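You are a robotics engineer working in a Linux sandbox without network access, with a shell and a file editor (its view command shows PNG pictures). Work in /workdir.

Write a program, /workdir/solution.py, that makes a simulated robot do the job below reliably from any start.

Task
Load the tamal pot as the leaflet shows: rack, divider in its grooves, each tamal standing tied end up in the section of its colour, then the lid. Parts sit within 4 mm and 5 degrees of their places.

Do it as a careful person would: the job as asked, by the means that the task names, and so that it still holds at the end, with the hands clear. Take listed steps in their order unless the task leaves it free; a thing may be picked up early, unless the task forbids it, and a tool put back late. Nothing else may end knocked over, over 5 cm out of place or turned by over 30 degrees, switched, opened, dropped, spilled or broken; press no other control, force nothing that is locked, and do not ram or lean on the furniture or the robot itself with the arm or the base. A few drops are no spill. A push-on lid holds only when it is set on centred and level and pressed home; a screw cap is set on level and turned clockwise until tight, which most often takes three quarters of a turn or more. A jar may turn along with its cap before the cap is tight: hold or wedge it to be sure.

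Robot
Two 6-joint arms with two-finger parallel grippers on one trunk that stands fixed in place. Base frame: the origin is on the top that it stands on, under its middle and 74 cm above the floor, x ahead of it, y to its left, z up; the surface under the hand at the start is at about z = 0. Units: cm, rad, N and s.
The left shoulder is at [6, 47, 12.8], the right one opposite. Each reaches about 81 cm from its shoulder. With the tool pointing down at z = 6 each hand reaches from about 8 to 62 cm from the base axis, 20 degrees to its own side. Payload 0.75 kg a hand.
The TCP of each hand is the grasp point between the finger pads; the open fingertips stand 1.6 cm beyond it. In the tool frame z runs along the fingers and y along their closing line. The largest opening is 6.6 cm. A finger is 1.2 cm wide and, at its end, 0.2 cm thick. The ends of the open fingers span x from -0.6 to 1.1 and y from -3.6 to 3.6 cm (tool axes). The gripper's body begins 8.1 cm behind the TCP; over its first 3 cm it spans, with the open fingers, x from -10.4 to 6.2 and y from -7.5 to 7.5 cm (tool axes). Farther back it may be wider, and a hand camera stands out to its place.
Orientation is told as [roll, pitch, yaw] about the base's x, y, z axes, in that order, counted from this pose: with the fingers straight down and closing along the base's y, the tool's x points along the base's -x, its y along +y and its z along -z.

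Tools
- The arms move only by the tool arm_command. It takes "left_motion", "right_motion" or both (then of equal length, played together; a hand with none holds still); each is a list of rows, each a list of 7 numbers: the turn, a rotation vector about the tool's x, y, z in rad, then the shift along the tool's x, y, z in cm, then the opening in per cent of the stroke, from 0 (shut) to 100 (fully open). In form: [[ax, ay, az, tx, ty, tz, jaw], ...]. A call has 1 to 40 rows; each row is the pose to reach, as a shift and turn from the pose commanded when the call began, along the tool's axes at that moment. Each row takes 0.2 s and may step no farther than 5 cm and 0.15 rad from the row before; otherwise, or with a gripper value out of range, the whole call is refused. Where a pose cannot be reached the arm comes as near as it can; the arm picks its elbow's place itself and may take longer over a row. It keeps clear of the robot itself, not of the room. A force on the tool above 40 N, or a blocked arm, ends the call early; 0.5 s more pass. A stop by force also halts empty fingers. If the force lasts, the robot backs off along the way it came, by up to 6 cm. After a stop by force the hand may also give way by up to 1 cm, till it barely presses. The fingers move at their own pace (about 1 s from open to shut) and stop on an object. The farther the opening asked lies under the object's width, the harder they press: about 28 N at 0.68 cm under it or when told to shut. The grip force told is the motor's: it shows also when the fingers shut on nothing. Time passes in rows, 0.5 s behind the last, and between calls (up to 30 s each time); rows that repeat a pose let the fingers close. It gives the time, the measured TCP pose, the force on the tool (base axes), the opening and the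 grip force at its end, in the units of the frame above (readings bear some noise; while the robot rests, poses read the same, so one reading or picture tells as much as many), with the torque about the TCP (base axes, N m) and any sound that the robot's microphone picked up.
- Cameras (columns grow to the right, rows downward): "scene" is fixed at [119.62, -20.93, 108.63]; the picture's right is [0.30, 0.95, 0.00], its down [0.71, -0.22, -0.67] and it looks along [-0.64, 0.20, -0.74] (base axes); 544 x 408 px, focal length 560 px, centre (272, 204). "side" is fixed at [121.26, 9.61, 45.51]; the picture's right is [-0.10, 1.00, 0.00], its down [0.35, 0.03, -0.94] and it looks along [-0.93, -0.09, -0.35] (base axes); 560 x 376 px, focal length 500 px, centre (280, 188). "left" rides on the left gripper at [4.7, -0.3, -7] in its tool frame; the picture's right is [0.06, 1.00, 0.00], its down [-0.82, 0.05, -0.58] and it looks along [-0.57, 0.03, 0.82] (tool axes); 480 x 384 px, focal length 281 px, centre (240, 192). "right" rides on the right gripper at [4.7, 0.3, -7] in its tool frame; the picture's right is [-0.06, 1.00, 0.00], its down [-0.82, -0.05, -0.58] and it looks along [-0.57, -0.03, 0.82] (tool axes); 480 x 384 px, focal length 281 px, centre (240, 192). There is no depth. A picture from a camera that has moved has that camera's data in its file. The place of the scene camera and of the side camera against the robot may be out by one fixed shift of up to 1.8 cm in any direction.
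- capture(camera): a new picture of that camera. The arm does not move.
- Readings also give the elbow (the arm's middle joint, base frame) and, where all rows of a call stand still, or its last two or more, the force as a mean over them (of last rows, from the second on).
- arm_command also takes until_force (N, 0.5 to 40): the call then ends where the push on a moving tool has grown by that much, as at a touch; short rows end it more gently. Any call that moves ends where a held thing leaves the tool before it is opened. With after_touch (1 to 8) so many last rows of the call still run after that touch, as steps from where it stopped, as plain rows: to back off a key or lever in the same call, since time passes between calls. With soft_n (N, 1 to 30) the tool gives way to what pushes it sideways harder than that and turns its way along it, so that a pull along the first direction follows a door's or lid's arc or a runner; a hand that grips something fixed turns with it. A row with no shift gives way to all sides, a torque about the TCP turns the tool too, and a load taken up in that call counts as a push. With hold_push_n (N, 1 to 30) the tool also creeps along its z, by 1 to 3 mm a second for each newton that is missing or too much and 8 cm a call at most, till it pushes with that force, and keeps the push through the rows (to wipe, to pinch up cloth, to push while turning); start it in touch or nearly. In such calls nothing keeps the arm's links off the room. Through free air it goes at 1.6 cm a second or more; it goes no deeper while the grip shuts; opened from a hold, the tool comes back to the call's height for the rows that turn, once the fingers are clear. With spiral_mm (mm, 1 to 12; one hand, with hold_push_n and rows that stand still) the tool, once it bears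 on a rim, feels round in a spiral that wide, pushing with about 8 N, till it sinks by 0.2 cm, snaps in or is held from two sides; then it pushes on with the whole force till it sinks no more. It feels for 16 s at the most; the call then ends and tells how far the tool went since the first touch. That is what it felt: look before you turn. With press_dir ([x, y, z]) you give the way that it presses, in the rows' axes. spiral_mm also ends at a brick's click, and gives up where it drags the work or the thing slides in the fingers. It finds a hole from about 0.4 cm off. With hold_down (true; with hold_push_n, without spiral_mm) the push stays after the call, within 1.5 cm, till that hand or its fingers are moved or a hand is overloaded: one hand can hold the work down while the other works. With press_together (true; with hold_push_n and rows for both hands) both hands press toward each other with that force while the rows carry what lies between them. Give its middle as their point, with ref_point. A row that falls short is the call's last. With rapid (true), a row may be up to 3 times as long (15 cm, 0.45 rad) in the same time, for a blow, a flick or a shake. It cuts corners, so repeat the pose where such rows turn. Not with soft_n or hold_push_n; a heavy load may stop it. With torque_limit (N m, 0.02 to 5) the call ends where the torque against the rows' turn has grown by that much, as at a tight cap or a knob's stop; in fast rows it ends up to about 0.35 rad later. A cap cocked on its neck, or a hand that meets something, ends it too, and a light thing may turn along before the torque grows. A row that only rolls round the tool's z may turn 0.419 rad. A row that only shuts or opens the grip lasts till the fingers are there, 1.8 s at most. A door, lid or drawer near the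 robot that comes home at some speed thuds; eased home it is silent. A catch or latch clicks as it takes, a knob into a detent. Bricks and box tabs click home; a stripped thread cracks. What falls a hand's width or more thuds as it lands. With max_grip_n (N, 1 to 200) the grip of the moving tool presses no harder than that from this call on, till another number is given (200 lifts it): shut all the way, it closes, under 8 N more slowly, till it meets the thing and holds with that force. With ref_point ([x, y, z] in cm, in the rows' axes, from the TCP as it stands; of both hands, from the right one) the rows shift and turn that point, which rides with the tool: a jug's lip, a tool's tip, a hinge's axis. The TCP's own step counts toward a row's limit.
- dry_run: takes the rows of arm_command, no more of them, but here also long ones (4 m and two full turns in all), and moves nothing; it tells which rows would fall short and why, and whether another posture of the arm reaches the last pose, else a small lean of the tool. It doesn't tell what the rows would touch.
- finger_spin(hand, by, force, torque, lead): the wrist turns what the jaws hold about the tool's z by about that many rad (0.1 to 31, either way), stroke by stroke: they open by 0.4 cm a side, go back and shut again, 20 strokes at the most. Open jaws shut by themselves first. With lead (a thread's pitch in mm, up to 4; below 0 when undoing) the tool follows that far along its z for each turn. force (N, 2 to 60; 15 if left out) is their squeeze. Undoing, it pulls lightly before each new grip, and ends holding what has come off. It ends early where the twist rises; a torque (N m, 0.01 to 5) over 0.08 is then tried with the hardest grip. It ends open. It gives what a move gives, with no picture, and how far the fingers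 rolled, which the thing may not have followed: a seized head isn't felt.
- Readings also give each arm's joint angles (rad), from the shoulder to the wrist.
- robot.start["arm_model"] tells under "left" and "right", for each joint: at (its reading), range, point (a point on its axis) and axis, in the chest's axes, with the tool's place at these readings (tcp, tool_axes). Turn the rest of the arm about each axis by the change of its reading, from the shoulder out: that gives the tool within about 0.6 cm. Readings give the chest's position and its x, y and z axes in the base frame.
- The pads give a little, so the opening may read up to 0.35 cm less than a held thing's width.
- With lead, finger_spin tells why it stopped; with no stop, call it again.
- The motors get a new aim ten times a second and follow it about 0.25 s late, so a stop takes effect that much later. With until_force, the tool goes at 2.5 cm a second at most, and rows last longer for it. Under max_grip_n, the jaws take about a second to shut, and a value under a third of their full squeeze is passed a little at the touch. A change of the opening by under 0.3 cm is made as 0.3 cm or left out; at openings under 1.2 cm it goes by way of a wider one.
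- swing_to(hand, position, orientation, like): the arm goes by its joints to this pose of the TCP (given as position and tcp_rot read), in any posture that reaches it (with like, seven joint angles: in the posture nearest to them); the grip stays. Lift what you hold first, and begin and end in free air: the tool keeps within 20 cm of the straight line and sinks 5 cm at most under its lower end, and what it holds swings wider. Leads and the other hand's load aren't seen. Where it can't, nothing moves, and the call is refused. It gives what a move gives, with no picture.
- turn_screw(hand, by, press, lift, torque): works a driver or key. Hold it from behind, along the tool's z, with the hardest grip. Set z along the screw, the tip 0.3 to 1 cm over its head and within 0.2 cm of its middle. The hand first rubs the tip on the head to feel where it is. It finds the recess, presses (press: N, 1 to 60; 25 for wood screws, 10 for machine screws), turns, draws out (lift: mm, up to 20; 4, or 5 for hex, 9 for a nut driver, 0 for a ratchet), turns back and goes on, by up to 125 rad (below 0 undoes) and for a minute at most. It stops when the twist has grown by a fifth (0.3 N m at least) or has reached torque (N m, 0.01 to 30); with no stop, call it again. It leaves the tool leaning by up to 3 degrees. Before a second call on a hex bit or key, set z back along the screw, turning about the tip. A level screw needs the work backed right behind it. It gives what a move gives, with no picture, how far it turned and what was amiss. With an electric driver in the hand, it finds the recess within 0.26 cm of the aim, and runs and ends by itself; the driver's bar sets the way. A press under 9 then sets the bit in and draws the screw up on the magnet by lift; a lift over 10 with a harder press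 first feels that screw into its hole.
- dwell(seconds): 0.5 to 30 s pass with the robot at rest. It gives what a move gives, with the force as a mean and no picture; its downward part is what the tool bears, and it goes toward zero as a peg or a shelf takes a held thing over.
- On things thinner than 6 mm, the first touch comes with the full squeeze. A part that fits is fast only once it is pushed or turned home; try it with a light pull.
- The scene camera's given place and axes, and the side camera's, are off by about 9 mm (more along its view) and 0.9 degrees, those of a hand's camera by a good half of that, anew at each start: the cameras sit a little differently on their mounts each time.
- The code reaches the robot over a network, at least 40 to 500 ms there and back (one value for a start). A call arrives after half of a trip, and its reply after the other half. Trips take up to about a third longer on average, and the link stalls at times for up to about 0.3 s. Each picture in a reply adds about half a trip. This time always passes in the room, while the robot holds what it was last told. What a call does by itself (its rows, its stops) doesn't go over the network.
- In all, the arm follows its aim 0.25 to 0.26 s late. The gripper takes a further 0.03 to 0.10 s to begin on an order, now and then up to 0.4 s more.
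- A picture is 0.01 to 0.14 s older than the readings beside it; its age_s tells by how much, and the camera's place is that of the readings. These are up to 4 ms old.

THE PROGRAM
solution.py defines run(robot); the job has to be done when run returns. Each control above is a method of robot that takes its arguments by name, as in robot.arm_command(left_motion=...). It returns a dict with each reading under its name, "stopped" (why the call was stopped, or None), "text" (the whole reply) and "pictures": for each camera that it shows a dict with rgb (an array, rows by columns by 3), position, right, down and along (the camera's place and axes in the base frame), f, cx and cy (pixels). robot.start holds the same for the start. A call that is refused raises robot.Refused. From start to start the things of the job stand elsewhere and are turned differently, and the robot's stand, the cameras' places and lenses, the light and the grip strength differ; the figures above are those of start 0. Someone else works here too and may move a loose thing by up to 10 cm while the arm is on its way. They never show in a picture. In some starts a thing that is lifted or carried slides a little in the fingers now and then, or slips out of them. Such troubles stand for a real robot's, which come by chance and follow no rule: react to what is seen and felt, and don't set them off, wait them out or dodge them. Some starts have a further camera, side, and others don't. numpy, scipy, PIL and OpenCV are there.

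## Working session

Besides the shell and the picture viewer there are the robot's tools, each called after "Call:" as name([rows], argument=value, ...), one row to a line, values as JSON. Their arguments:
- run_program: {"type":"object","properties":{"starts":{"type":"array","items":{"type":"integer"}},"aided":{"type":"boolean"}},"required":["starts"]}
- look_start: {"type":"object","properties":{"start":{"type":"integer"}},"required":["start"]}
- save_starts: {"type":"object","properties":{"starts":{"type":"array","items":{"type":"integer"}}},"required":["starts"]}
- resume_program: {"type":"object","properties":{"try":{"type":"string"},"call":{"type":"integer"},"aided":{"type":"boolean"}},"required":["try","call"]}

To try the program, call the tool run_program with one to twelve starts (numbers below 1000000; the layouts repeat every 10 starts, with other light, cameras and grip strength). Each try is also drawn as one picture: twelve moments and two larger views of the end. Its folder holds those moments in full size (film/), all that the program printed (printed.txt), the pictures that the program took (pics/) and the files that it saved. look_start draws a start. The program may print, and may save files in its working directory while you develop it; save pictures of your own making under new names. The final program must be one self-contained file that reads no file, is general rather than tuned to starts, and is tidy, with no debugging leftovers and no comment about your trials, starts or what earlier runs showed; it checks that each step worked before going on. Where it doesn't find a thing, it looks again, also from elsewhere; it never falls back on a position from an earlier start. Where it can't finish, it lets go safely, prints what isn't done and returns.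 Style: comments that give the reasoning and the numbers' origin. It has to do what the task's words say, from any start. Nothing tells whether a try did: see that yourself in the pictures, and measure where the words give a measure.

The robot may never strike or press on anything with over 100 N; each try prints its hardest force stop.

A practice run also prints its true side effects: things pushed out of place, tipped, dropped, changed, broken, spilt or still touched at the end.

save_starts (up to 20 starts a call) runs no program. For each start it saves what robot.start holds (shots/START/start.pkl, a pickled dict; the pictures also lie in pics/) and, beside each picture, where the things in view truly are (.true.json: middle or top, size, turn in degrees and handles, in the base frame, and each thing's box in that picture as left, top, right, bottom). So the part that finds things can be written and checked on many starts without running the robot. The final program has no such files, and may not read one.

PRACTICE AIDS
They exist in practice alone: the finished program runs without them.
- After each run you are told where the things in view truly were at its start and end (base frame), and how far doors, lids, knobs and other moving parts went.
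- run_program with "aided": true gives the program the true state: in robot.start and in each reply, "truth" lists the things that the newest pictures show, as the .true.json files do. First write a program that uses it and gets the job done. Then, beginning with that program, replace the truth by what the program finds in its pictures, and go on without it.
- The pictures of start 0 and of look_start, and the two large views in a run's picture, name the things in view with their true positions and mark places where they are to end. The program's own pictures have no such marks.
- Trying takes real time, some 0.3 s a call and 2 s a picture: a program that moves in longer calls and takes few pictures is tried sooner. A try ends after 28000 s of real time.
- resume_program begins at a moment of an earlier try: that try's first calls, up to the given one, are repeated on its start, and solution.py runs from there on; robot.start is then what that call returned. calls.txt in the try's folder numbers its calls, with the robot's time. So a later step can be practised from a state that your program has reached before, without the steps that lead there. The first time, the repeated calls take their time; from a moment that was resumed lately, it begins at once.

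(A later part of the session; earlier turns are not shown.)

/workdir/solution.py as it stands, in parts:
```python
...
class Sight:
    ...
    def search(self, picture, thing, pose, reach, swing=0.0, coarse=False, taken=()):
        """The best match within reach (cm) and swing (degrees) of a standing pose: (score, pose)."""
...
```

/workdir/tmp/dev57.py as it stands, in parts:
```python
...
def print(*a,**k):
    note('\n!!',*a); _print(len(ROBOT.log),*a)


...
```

Call:
run_program(starts=[166,167,168,169,170,171])

```text
start 166: the program ran to its end; ended at 851 s after 361 calls; force stops 0; side effects: none; picture: runs/067_start166/film.png
truly, at the start (base frame, cm): steaming rack middle [42.8, -18.0, 7.5], turned 135.0 degrees; pot divider middle [50.2, 3.2, 5.8], turned -165.0 degrees; green tamal middle [13.4, 19.1, 6.4], turned 135.0 degrees; green tamal middle [22.6, 19.8, 6.4], turned 135.0 degrees; green tamal middle [4.2, 18.4, 6.4], turned 135.0 degrees; red tamal middle [14.1, 28.3, 6.4], turned 135.0 degrees; red tamal middle [12.7, 9.9, 6.4], turned 135.0 degrees; red tamal middle [17.7, 14.8, 6.4], turned 135.0 degrees; pink tamal middle [18.4, 24.0, 6.4], turned 135.0 degrees; pink tamal middle [9.2, 23.3, 6.4], turned 135.0 degrees; pink tamal middle [8.5, 14.1, 6.4], turned 135.0 degrees; domed lid middle [62.8, -16.8, 5.0], turned 135.0 degrees; tamal pot middle [27.9, -1.1, 7.0], turned 135.0 degrees; tamal work board middle [36.4, -0.4, 1.5], turned 135.0 degrees; leaflet middle [15.1, -27.8, 13.3], turned 146.0 degrees
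truly, at the end (base frame, cm): steaming rack middle [27.9, -1.1, 7.9], turned 135.0 degrees; pot divider middle [25.8, -0.5, 8.8], turned -105.0 degrees; green tamal middle [22.1, -1.7, 9.4], turned 45.0 degrees; green tamal middle [27.1, -6.6, 9.4], turned -140.0 degrees; green tamal middle [25.1, -3.8, 9.4], turned 45.0 degrees; red tamal middle [31.7, -1.9, 9.4], turned 164.0 degrees; red tamal middle [33.4, 1.2, 9.4], turned 164.0 degrees; red tamal middle [31.5, -5.2, 9.4], turned 165.0 degrees; pink tamal middle [26.8, 2.6, 9.4], turned -80.0 degrees; pink tamal middle [30.0, 4.4, 9.4], turned -77.0 degrees; pink tamal middle [23.5, 2.4, 9.4], turned 104.0 degrees; domed lid middle [27.9, -1.1, 15.6], turned 136.0 degrees; leaflet middle [15.1, -27.8, 13.3], turned 146.0 degrees; tamal pot middle [27.9, -1.1, 7.0], turned 135.0 degrees; tamal work board middle [36.4, -0.4, 1.5], turned 135.0 degrees
The pot is loaded and closed.

start 167: the program ran to its end; ended at 844 s after 387 calls; force stops 0; side effects: none; picture: runs/067_start167/film.png
truly, at the start (base frame, cm): steaming rack middle [42.8, -18.0, 7.5], turned 135.0 degrees; pot divider middle [50.2, 3.2, 5.8], turned -165.0 degrees; green tamal middle [13.4, 19.1, 6.4], turned 135.0 degrees; green tamal middle [22.6, 19.8, 6.4], turned 135.0 degrees; green tamal middle [4.2, 18.4, 6.4], turned 135.0 degrees; red tamal middle [14.1, 28.3, 6.4], turned 135.0 degrees; red tamal middle [12.7, 9.9, 6.4], turned 135.0 degrees; red tamal middle [17.7, 14.8, 6.4], turned 135.0 degrees; pink tamal middle [18.4, 24.0, 6.4], turned 135.0 degrees; pink tamal middle [9.2, 23.3, 6.4], turned 135.0 degrees; pink tamal middle [8.5, 14.1, 6.4], turned 135.0 degrees; domed lid middle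 [62.8, -16.8, 5.0], turned 135.0 degrees; leaflet middle [17.0, -26.7, 13.3], turned 130.0 degrees; tamal pot middle [27.9, -1.1, 7.0], turned 135.0 degrees; tamal work board middle [36.4, -0.4, 1.5], turned 135.0 degrees
truly, at the end (base frame, cm): steaming rack middle [27.9, -1.3, 7.9], turned 135.0 degrees; pot divider middle [25.8, -0.7, 8.8], turned -105.0 degrees; green tamal middle [22.2, -2.1, 9.4], turned 45.0 degrees; green tamal middle [27.0, -7.0, 9.4], turned -137.0 degrees; green tamal middle [25.0, -3.9, 9.4], turned 45.0 degrees; red tamal middle [31.8, -2.3, 9.4], turned 165.0 degrees; red tamal middle [33.1, 0.7, 9.4], turned 164.0 degrees; red tamal middle [31.3, -5.8, 9.4], turned 163.0 degrees; pink tamal middle [30.1, 4.0, 9.4], turned -76.0 degrees; pink tamal middle [27.0, 2.5, 9.4], turned -77.0 degrees; pink tamal middle [23.1, 2.2, 9.4], turned 104.0 degrees; domed lid middle [27.8, -1.1, 15.6], turned 134.0 degrees; leaflet middle [17.0, -26.7, 13.3], turned 130.0 degrees; tamal pot middle [27.9, -1.2, 7.0], turned 135.0 degrees; tamal work board middle [36.4, -0.4, 1.5], turned 135.0 degrees
The pot is loaded and closed.

start 168: the program ran to its end; ended at 749 s after 357 calls; force stops 0; side effects: none; picture: runs/067_start168/film.png
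truly, at the start (base frame, cm): steaming rack middle [42.8, -18.0, 7.5], turned 135.0 degrees; pot divider middle [50.2, 3.2, 5.8], turned -165.0 degrees; green tamal middle [13.4, 19.1, 6.4], turned 135.0 degrees; green tamal middle [22.6, 19.8, 6.4], turned 135.0 degrees; green tamal middle [4.2, 18.4, 6.4], turned 135.0 degrees; red tamal middle [14.1, 28.3, 6.4], turned 135.0 degrees; red tamal middle [12.7, 9.9, 6.4], turned 135.0 degrees; red tamal middle [17.7, 14.8, 6.4], turned 135.0 degrees; pink tamal middle [18.4, 24.0, 6.4], turned 135.0 degrees; pink tamal middle [9.2, 23.3, 6.4], turned 135.0 degrees; pink tamal middle [8.5, 14.1, 6.4], turned 135.0 degrees; domed lid middle [62.8, -16.8, 5.0], turned 135.0 degrees; tamal pot middle [27.9, -1.1, 7.0], turned 135.0 degrees; tamal work board middle [36.4, -0.4, 1.5], turned 135.0 degrees; leaflet middle [14.6, -24.8, 13.3], turned 147.0 degrees
truly, at the end (base frame, cm): steaming rack middle [28.0, -1.1, 7.9], turned 135.0 degrees; pot divider middle [26.0, -0.5, 8.8], turned -105.0 degrees; green tamal middle [22.2, -2.1, 9.4], turned -136.0 degrees; green tamal middle [26.9, -6.9, 9.4], turned -136.0 degrees; green tamal middle [25.2, -4.2, 9.4], turned 45.0 degrees; red tamal middle [31.6, -2.0, 9.4], turned 164.0 degrees; red tamal middle [33.3, 0.8, 9.4], turned 164.0 degrees; red tamal middle [31.4, -5.7, 9.4], turned 165.0 degrees; pink tamal middle [29.8, 4.1, 9.4], turned -77.0 degrees; pink tamal middle [26.9, 2.6, 9.4], turned -76.0 degrees; pink tamal middle [23.2, 2.3, 9.4], turned 104.0 degrees; domed lid middle [27.9, -1.1, 15.6], turned 135.0 degrees; leaflet middle [14.6, -24.8, 13.3], turned 147.0 degrees; tamal pot middle [27.9, -1.2, 7.0], turned 135.0 degrees; tamal work board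 middle [36.4, -0.4, 1.5], turned 135.0 degrees
The pot is loaded and closed.

start 169: the program ran to its end; ended at 705 s after 360 calls; force stops 0; side effects: none; picture: runs/067_start169/film.png
truly, at the start (base frame, cm): steaming rack middle [42.8, -18.0, 7.5], turned 135.0 degrees; pot divider middle [50.2, 3.2, 5.8], turned -165.0 degrees; green tamal middle [13.4, 19.1, 6.4], turned 135.0 degrees; green tamal middle [22.6, 19.8, 6.4], turned 135.0 degrees; green tamal middle [4.2, 18.4, 6.4], turned 135.0 degrees; red tamal middle [14.1, 28.3, 6.4], turned 135.0 degrees; red tamal middle [12.7, 9.9, 6.4], turned 135.0 degrees; red tamal middle [17.7, 14.8, 6.4], turned 135.0 degrees; pink tamal middle [18.4, 24.0, 6.4], turned 135.0 degrees; pink tamal middle [9.2, 23.3, 6.4], turned 135.0 degrees; pink tamal middle [8.5, 14.1, 6.4], turned 135.0 degrees; domed lid middle [62.8, -16.8, 5.0], turned 135.0 degrees; tamal pot middle [27.9, -1.1, 7.0], turned 135.0 degrees; leaflet middle [18.7, -20.8, 13.3], turned 136.0 degrees; tamal work board middle [36.4, -0.4, 1.5], turned 135.0 degrees
truly, at the end (base frame, cm): steaming rack middle [27.9, -1.1, 7.9], turned 136.0 degrees; pot divider middle [25.8, -0.5, 8.8], turned -105.0 degrees; green tamal middle [22.2, -2.1, 9.4], turned -136.0 degrees; green tamal middle [27.0, -6.7, 9.4], turned -136.0 degrees; green tamal middle [25.1, -3.9, 9.4], turned 44.0 degrees; red tamal middle [31.6, -2.0, 9.4], turned 164.0 degrees; red tamal middle [33.2, 1.0, 9.4], turned 164.0 degrees; red tamal middle [31.3, -5.5, 9.4], turned 164.0 degrees; pink tamal middle [30.0, 4.3, 9.4], turned -77.0 degrees; pink tamal middle [27.0, 2.6, 9.4], turned -76.0 degrees; pink tamal middle [23.3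, 2.6, 9.4], turned 104.0 degrees; domed lid middle [27.9, -1.1, 15.6], turned 136.0 degrees; leaflet middle [18.7, -20.8, 13.3], turned 136.0 degrees; tamal pot middle [27.9, -1.1, 7.0], turned 135.0 degrees; tamal work board middle [36.4, -0.4, 1.5], turned 135.0 degrees
The pot is loaded and closed.

start 170: the program ran to its end; ended at 872 s after 377 calls; force stops 0; side effects: none; picture: runs/067_start170/film.png
truly, at the start (base frame, cm): steaming rack middle [42.8, -18.0, 7.5], turned 135.0 degrees; pot divider middle [50.2, 3.2, 5.8], turned -165.0 degrees; green tamal middle [13.4, 19.1, 6.4], turned 135.0 degrees; green tamal middle [22.6, 19.8, 6.4], turned 135.0 degrees; green tamal middle [4.2, 18.4, 6.4], turned 135.0 degrees; red tamal middle [14.1, 28.3, 6.4], turned 135.0 degrees; red tamal middle [12.7, 9.9, 6.4], turned 135.0 degrees; red tamal middle [17.7, 14.8, 6.4], turned 135.0 degrees; pink tamal middle [18.4, 24.0, 6.4], turned 135.0 degrees; pink tamal middle [9.2, 23.3, 6.4], turned 135.0 degrees; pink tamal middle [8.5, 14.1, 6.4], turned 135.0 degrees; domed lid middle [62.8, -16.8, 5.0], turned 135.0 degrees; leaflet middle [19.0, -25.7, 13.3], turned 140.0 degrees; tamal pot middle [27.9, -1.1, 7.0], turned 135.0 degrees; tamal work board middle [36.4, -0.4, 1.5], turned 135.0 degrees
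truly, at the end (base frame, cm): steaming rack middle [27.8, -1.2, 7.9], turned 135.0 degrees; pot divider middle [25.8, -0.6, 8.8], turned -105.0 degrees; green tamal middle [22.0, -2.2, 9.4], turned 46.0 degrees; green tamal middle [26.9, -6.9, 9.4], turned -135.0 degrees; green tamal middle [25.0, -4.1, 9.4], turned 45.0 degrees; red tamal middle [31.5, -2.3, 9.4], turned 165.0 degrees; red tamal middle [33.1, 0.7, 9.4], turned 165.0 degrees; red tamal middle [31.1, -5.8, 9.4], turned 165.0 degrees; pink tamal middle [29.9, 4.1, 9.4], turned -76.0 degrees; pink tamal middle [26.8, 2.4, 9.4], turned -76.0 degrees; pink tamal middle [23.2, 2.4, 9.4], turned 105.0 degrees; domed lid middle [27.8, -1.1, 15.6], turned 136.0 degrees; leaflet middle [19.0, -25.7, 13.3], turned 140.0 degrees; tamal pot middle [27.9, -1.1, 7.0], turned 135.0 degrees; tamal work board middle [36.4, -0.4, 1.5], turned 135.0 degrees
The pot is loaded and closed.

start 171: the program ran to its end; ended at 684 s after 358 calls; force stops 0; side effects: none; picture: runs/067_start171/film.png
truly, at the start (base frame, cm): steaming rack middle [42.8, -18.0, 7.5], turned 135.0 degrees; pot divider middle [50.2, 3.2, 5.8], turned -165.0 degrees; green tamal middle [13.4, 19.1, 6.4], turned 135.0 degrees; green tamal middle [22.6, 19.8, 6.4], turned 135.0 degrees; green tamal middle [4.2, 18.4, 6.4], turned 135.0 degrees; red tamal middle [14.1, 28.3, 6.4], turned 135.0 degrees; red tamal middle [12.7, 9.9, 6.4], turned 135.0 degrees; red tamal middle [17.7, 14.8, 6.4], turned 135.0 degrees; pink tamal middle [18.4, 24.0, 6.4], turned 135.0 degrees; pink tamal middle [9.2, 23.3, 6.4], turned 135.0 degrees; pink tamal middle [8.5, 14.1, 6.4], turned 135.0 degrees; domed lid middle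 [62.8, -16.8, 5.0], turned 135.0 degrees; tamal pot middle [27.9, -1.1, 7.0], turned 135.0 degrees; tamal work board middle [36.4, -0.4, 1.5], turned 135.0 degrees; leaflet middle [20.7, -30.8, 13.3], turned 131.0 degrees
truly, at the end (base frame, cm): steaming rack middle [27.9, -1.0, 7.9], turned 136.0 degrees; pot divider middle [25.8, -0.5, 8.8], turned -105.0 degrees; green tamal middle [22.4, -2.0, 9.4], turned 42.0 degrees; green tamal middle [27.1, -6.8, 9.4], turned -136.0 degrees; green tamal middle [25.3, -3.6, 9.4], turned -138.0 degrees; red tamal middle [32.0, -1.7, 9.4], turned 164.0 degrees; red tamal middle [33.5, 1.2, 9.4], turned 164.0 degrees; red tamal middle [31.9, -5.4, 9.4], turned 164.0 degrees; pink tamal middle [26.9, 2.8, 9.4], turned -77.0 degrees; pink tamal middle [30.0, 4.4, 9.4], turned -77.0 degrees; pink tamal middle [23.7, 2.7, 9.4], turned -77.0 degrees; domed lid middle [27.8, -1.0, 15.6], turned 135.0 degrees; leaflet middle [20.7, -30.8, 13.3], turned 131.0 degrees; tamal pot middle [27.9, -1.1, 7.0], turned 135.0 degrees; tamal work board middle [36.4, -0.4, 1.5], turned 135.0 degrees
The pot is loaded and closed.
```

View /workdir/runs/066_start158/film.png

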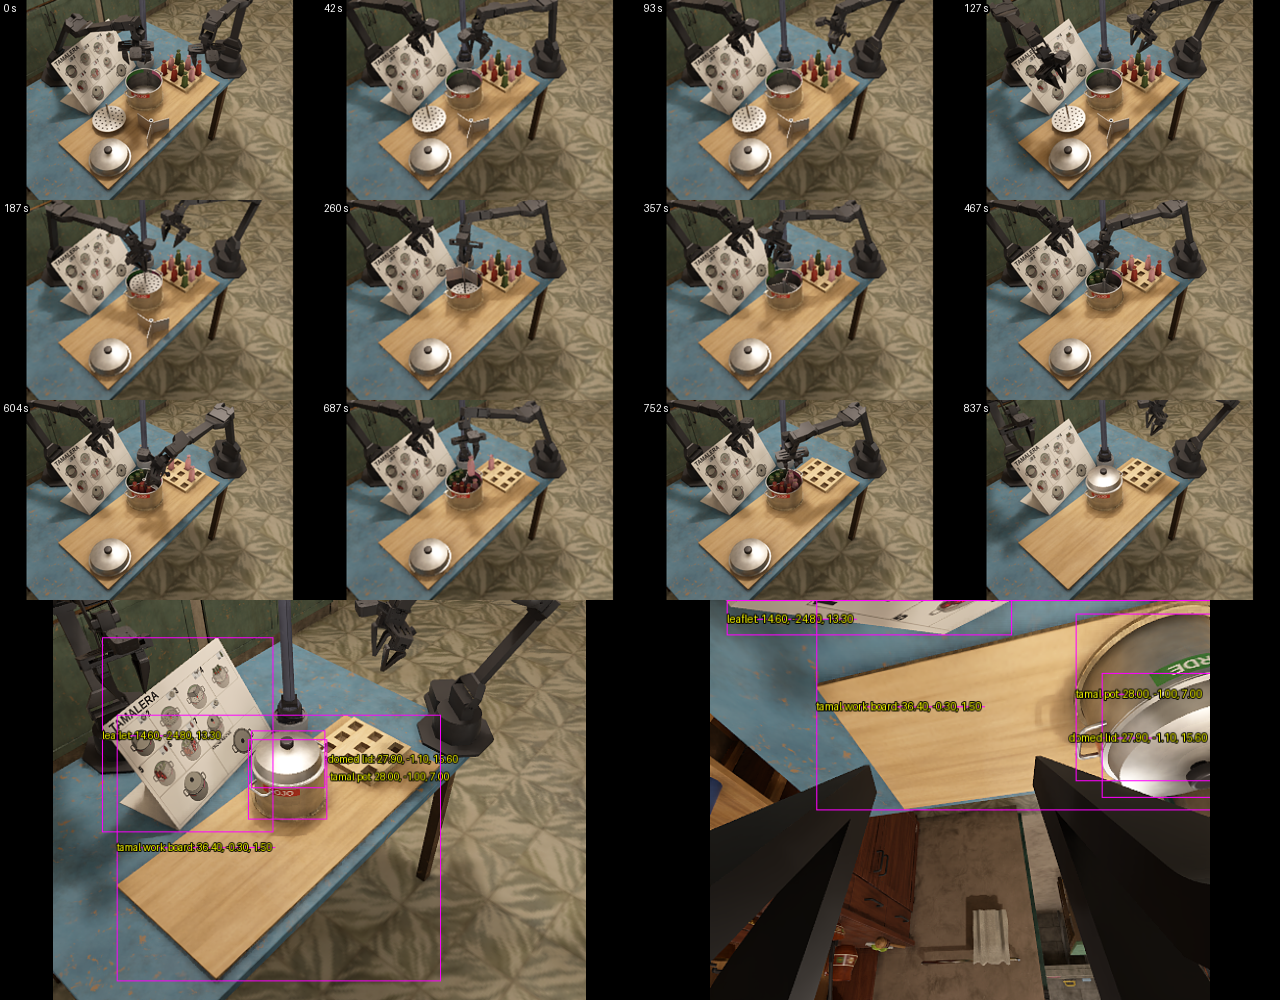

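```bash
cd /workdir; md5sum solution.py tmp/final_v57.py runs/067_start171/solution.py; grep -n -i -B8 -A12 "left the tool" runs/066_start158/calls.txt | cut -c1-220 | head -50; head -5 runs/066_start158/calls.txt | cut -c1-200; grep -nE "note\(|\.reply|truth|#D|open\(|pickle" solution.py; sed -n 1,45p solution.py
```

```text
d701dcf1af36379f1080749f43ca7806  solution.py
d701dcf1af36379f1080749f43ca7806  tmp/final_v57.py
d701dcf1af36379f1080749f43ca7806  runs/067_start171/solution.py
1 11.0 s swing_to
2 12.1 s swing_to
3 16.6 s arm_command
4 16.7 s capture
5 19.4 s arm_command
"""Load the tamal pot as its leaflet shows: rack, divider, the green, red and pink tamales, lid.

The fits leave about a millimetre, while the arms' readings are off by several millimetres and
degrees. So nothing is placed by the readings alone. The outlines of the known shapes are fitted to
the pictures, which finds the things and calibrates the arms and cameras in one estimate. One hand
carries a part while the other watches it from the side; every grip, descent and release is
checked, and after any trouble the hands are freed, the part is looked for and the step begins anew.

Lengths are in cm and angles in degrees, except for joint angles and rotation vectors (rad).
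"""
import collections
import contextlib
import functools
import itertools

import cv2
import numpy as np
from scipy import ndimage
from scipy.spatial.transform import Rotation

UP = np.array([0.0, 0.0, 1.0])
FINGERS_DOWN = np.diag([-1.0, 1.0, -1.0])   # the tool's axes at roll, pitch and yaw 0
BOARD = 1.2                                 # height of the work board's top


class Failed(Exception):
    """A step did not work; it may be begun anew."""


class Missing(Exception):
    """A thing has been looked for everywhere in vain."""


# ---------------------------------------------------------------- geometry

def turn(v):
    """Rotation matrix of a rotation vector."""
    return cv2.Rodrigues(np.asarray(v, float))[0]


def turn_z(degrees):
    return turn(UP * np.radians(degrees))


def turn_vector(R):
```

View /workdir/start0/pics/000_scene.png

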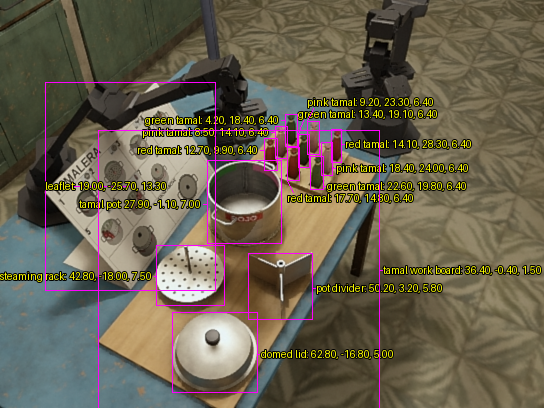

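```bash
cd /workdir && for d in runs/066_* runs/067_*; do python3 - $d <<'EOF'
import sys,os,re
d=sys.argv[1]
s=''.join(f.split('_')[1][0] for f in sorted((f for f in os.listdir(d+'/pics') if f.endswith('.png')),key=lambda f:int(f.split('_')[0])))
print(d[5:], 'left+right looks while seating the lid:', len(re.search(r'(lr)*$',s).group(0))//2, s[-30:])
EOF
done; md5sum solution.py
```

```text
066_start156 left+right looks while seating the lid: 7 rlllrlrlsrrslrrrlrlrlrlrlrlrlr
066_start157 left+right looks while seating the lid: 7 rlllrlrlsrrslrrrlrlrlrlrlrlrlr
066_start158 left+right looks while seating the lid: 7 rlllrlrlsrrslrrrlrlrlrlrlrlrlr
066_start159 left+right looks while seating the lid: 4 lrlrlsrlllrlrlsrrslrrrlrlrlrlr
066_start164 left+right looks while seating the lid: 4 lrlrlsrlllrlrlsrrslrrrlrlrlrlr
066_start165 left+right looks while seating the lid: 4 lrlrlsrlllrlrlsrrslrrrlrlrlrlr
067_start166 left+right looks while seating the lid: 4 lrlrlsrlllrlrlsrrslrrrlrlrlrlr
067_start167 left+right looks while seating the lid: 7 rlllrlrlsrrslrrrlrlrlrlrlrlrlr
067_start168 left+right looks while seating the lid: 4 lrlrlsrlllrlrlsrrslrrrlrlrlrlr
067_start169 left+right looks while seating the lid: 4 lrlrlsrlllrlrlsrrslrrrlrlrlrlr
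067_start170 left+right looks while seating the lid: 4 lrlrlsrlllrlrlsrrslrrrlrlrlrlr
067_start171 left+right looks while seating the lid: 4 lrlrlsrlllrlrlsrrslrrrlrlrlrlr
d701dcf1af36379f1080749f43ca7806  solution.py
```

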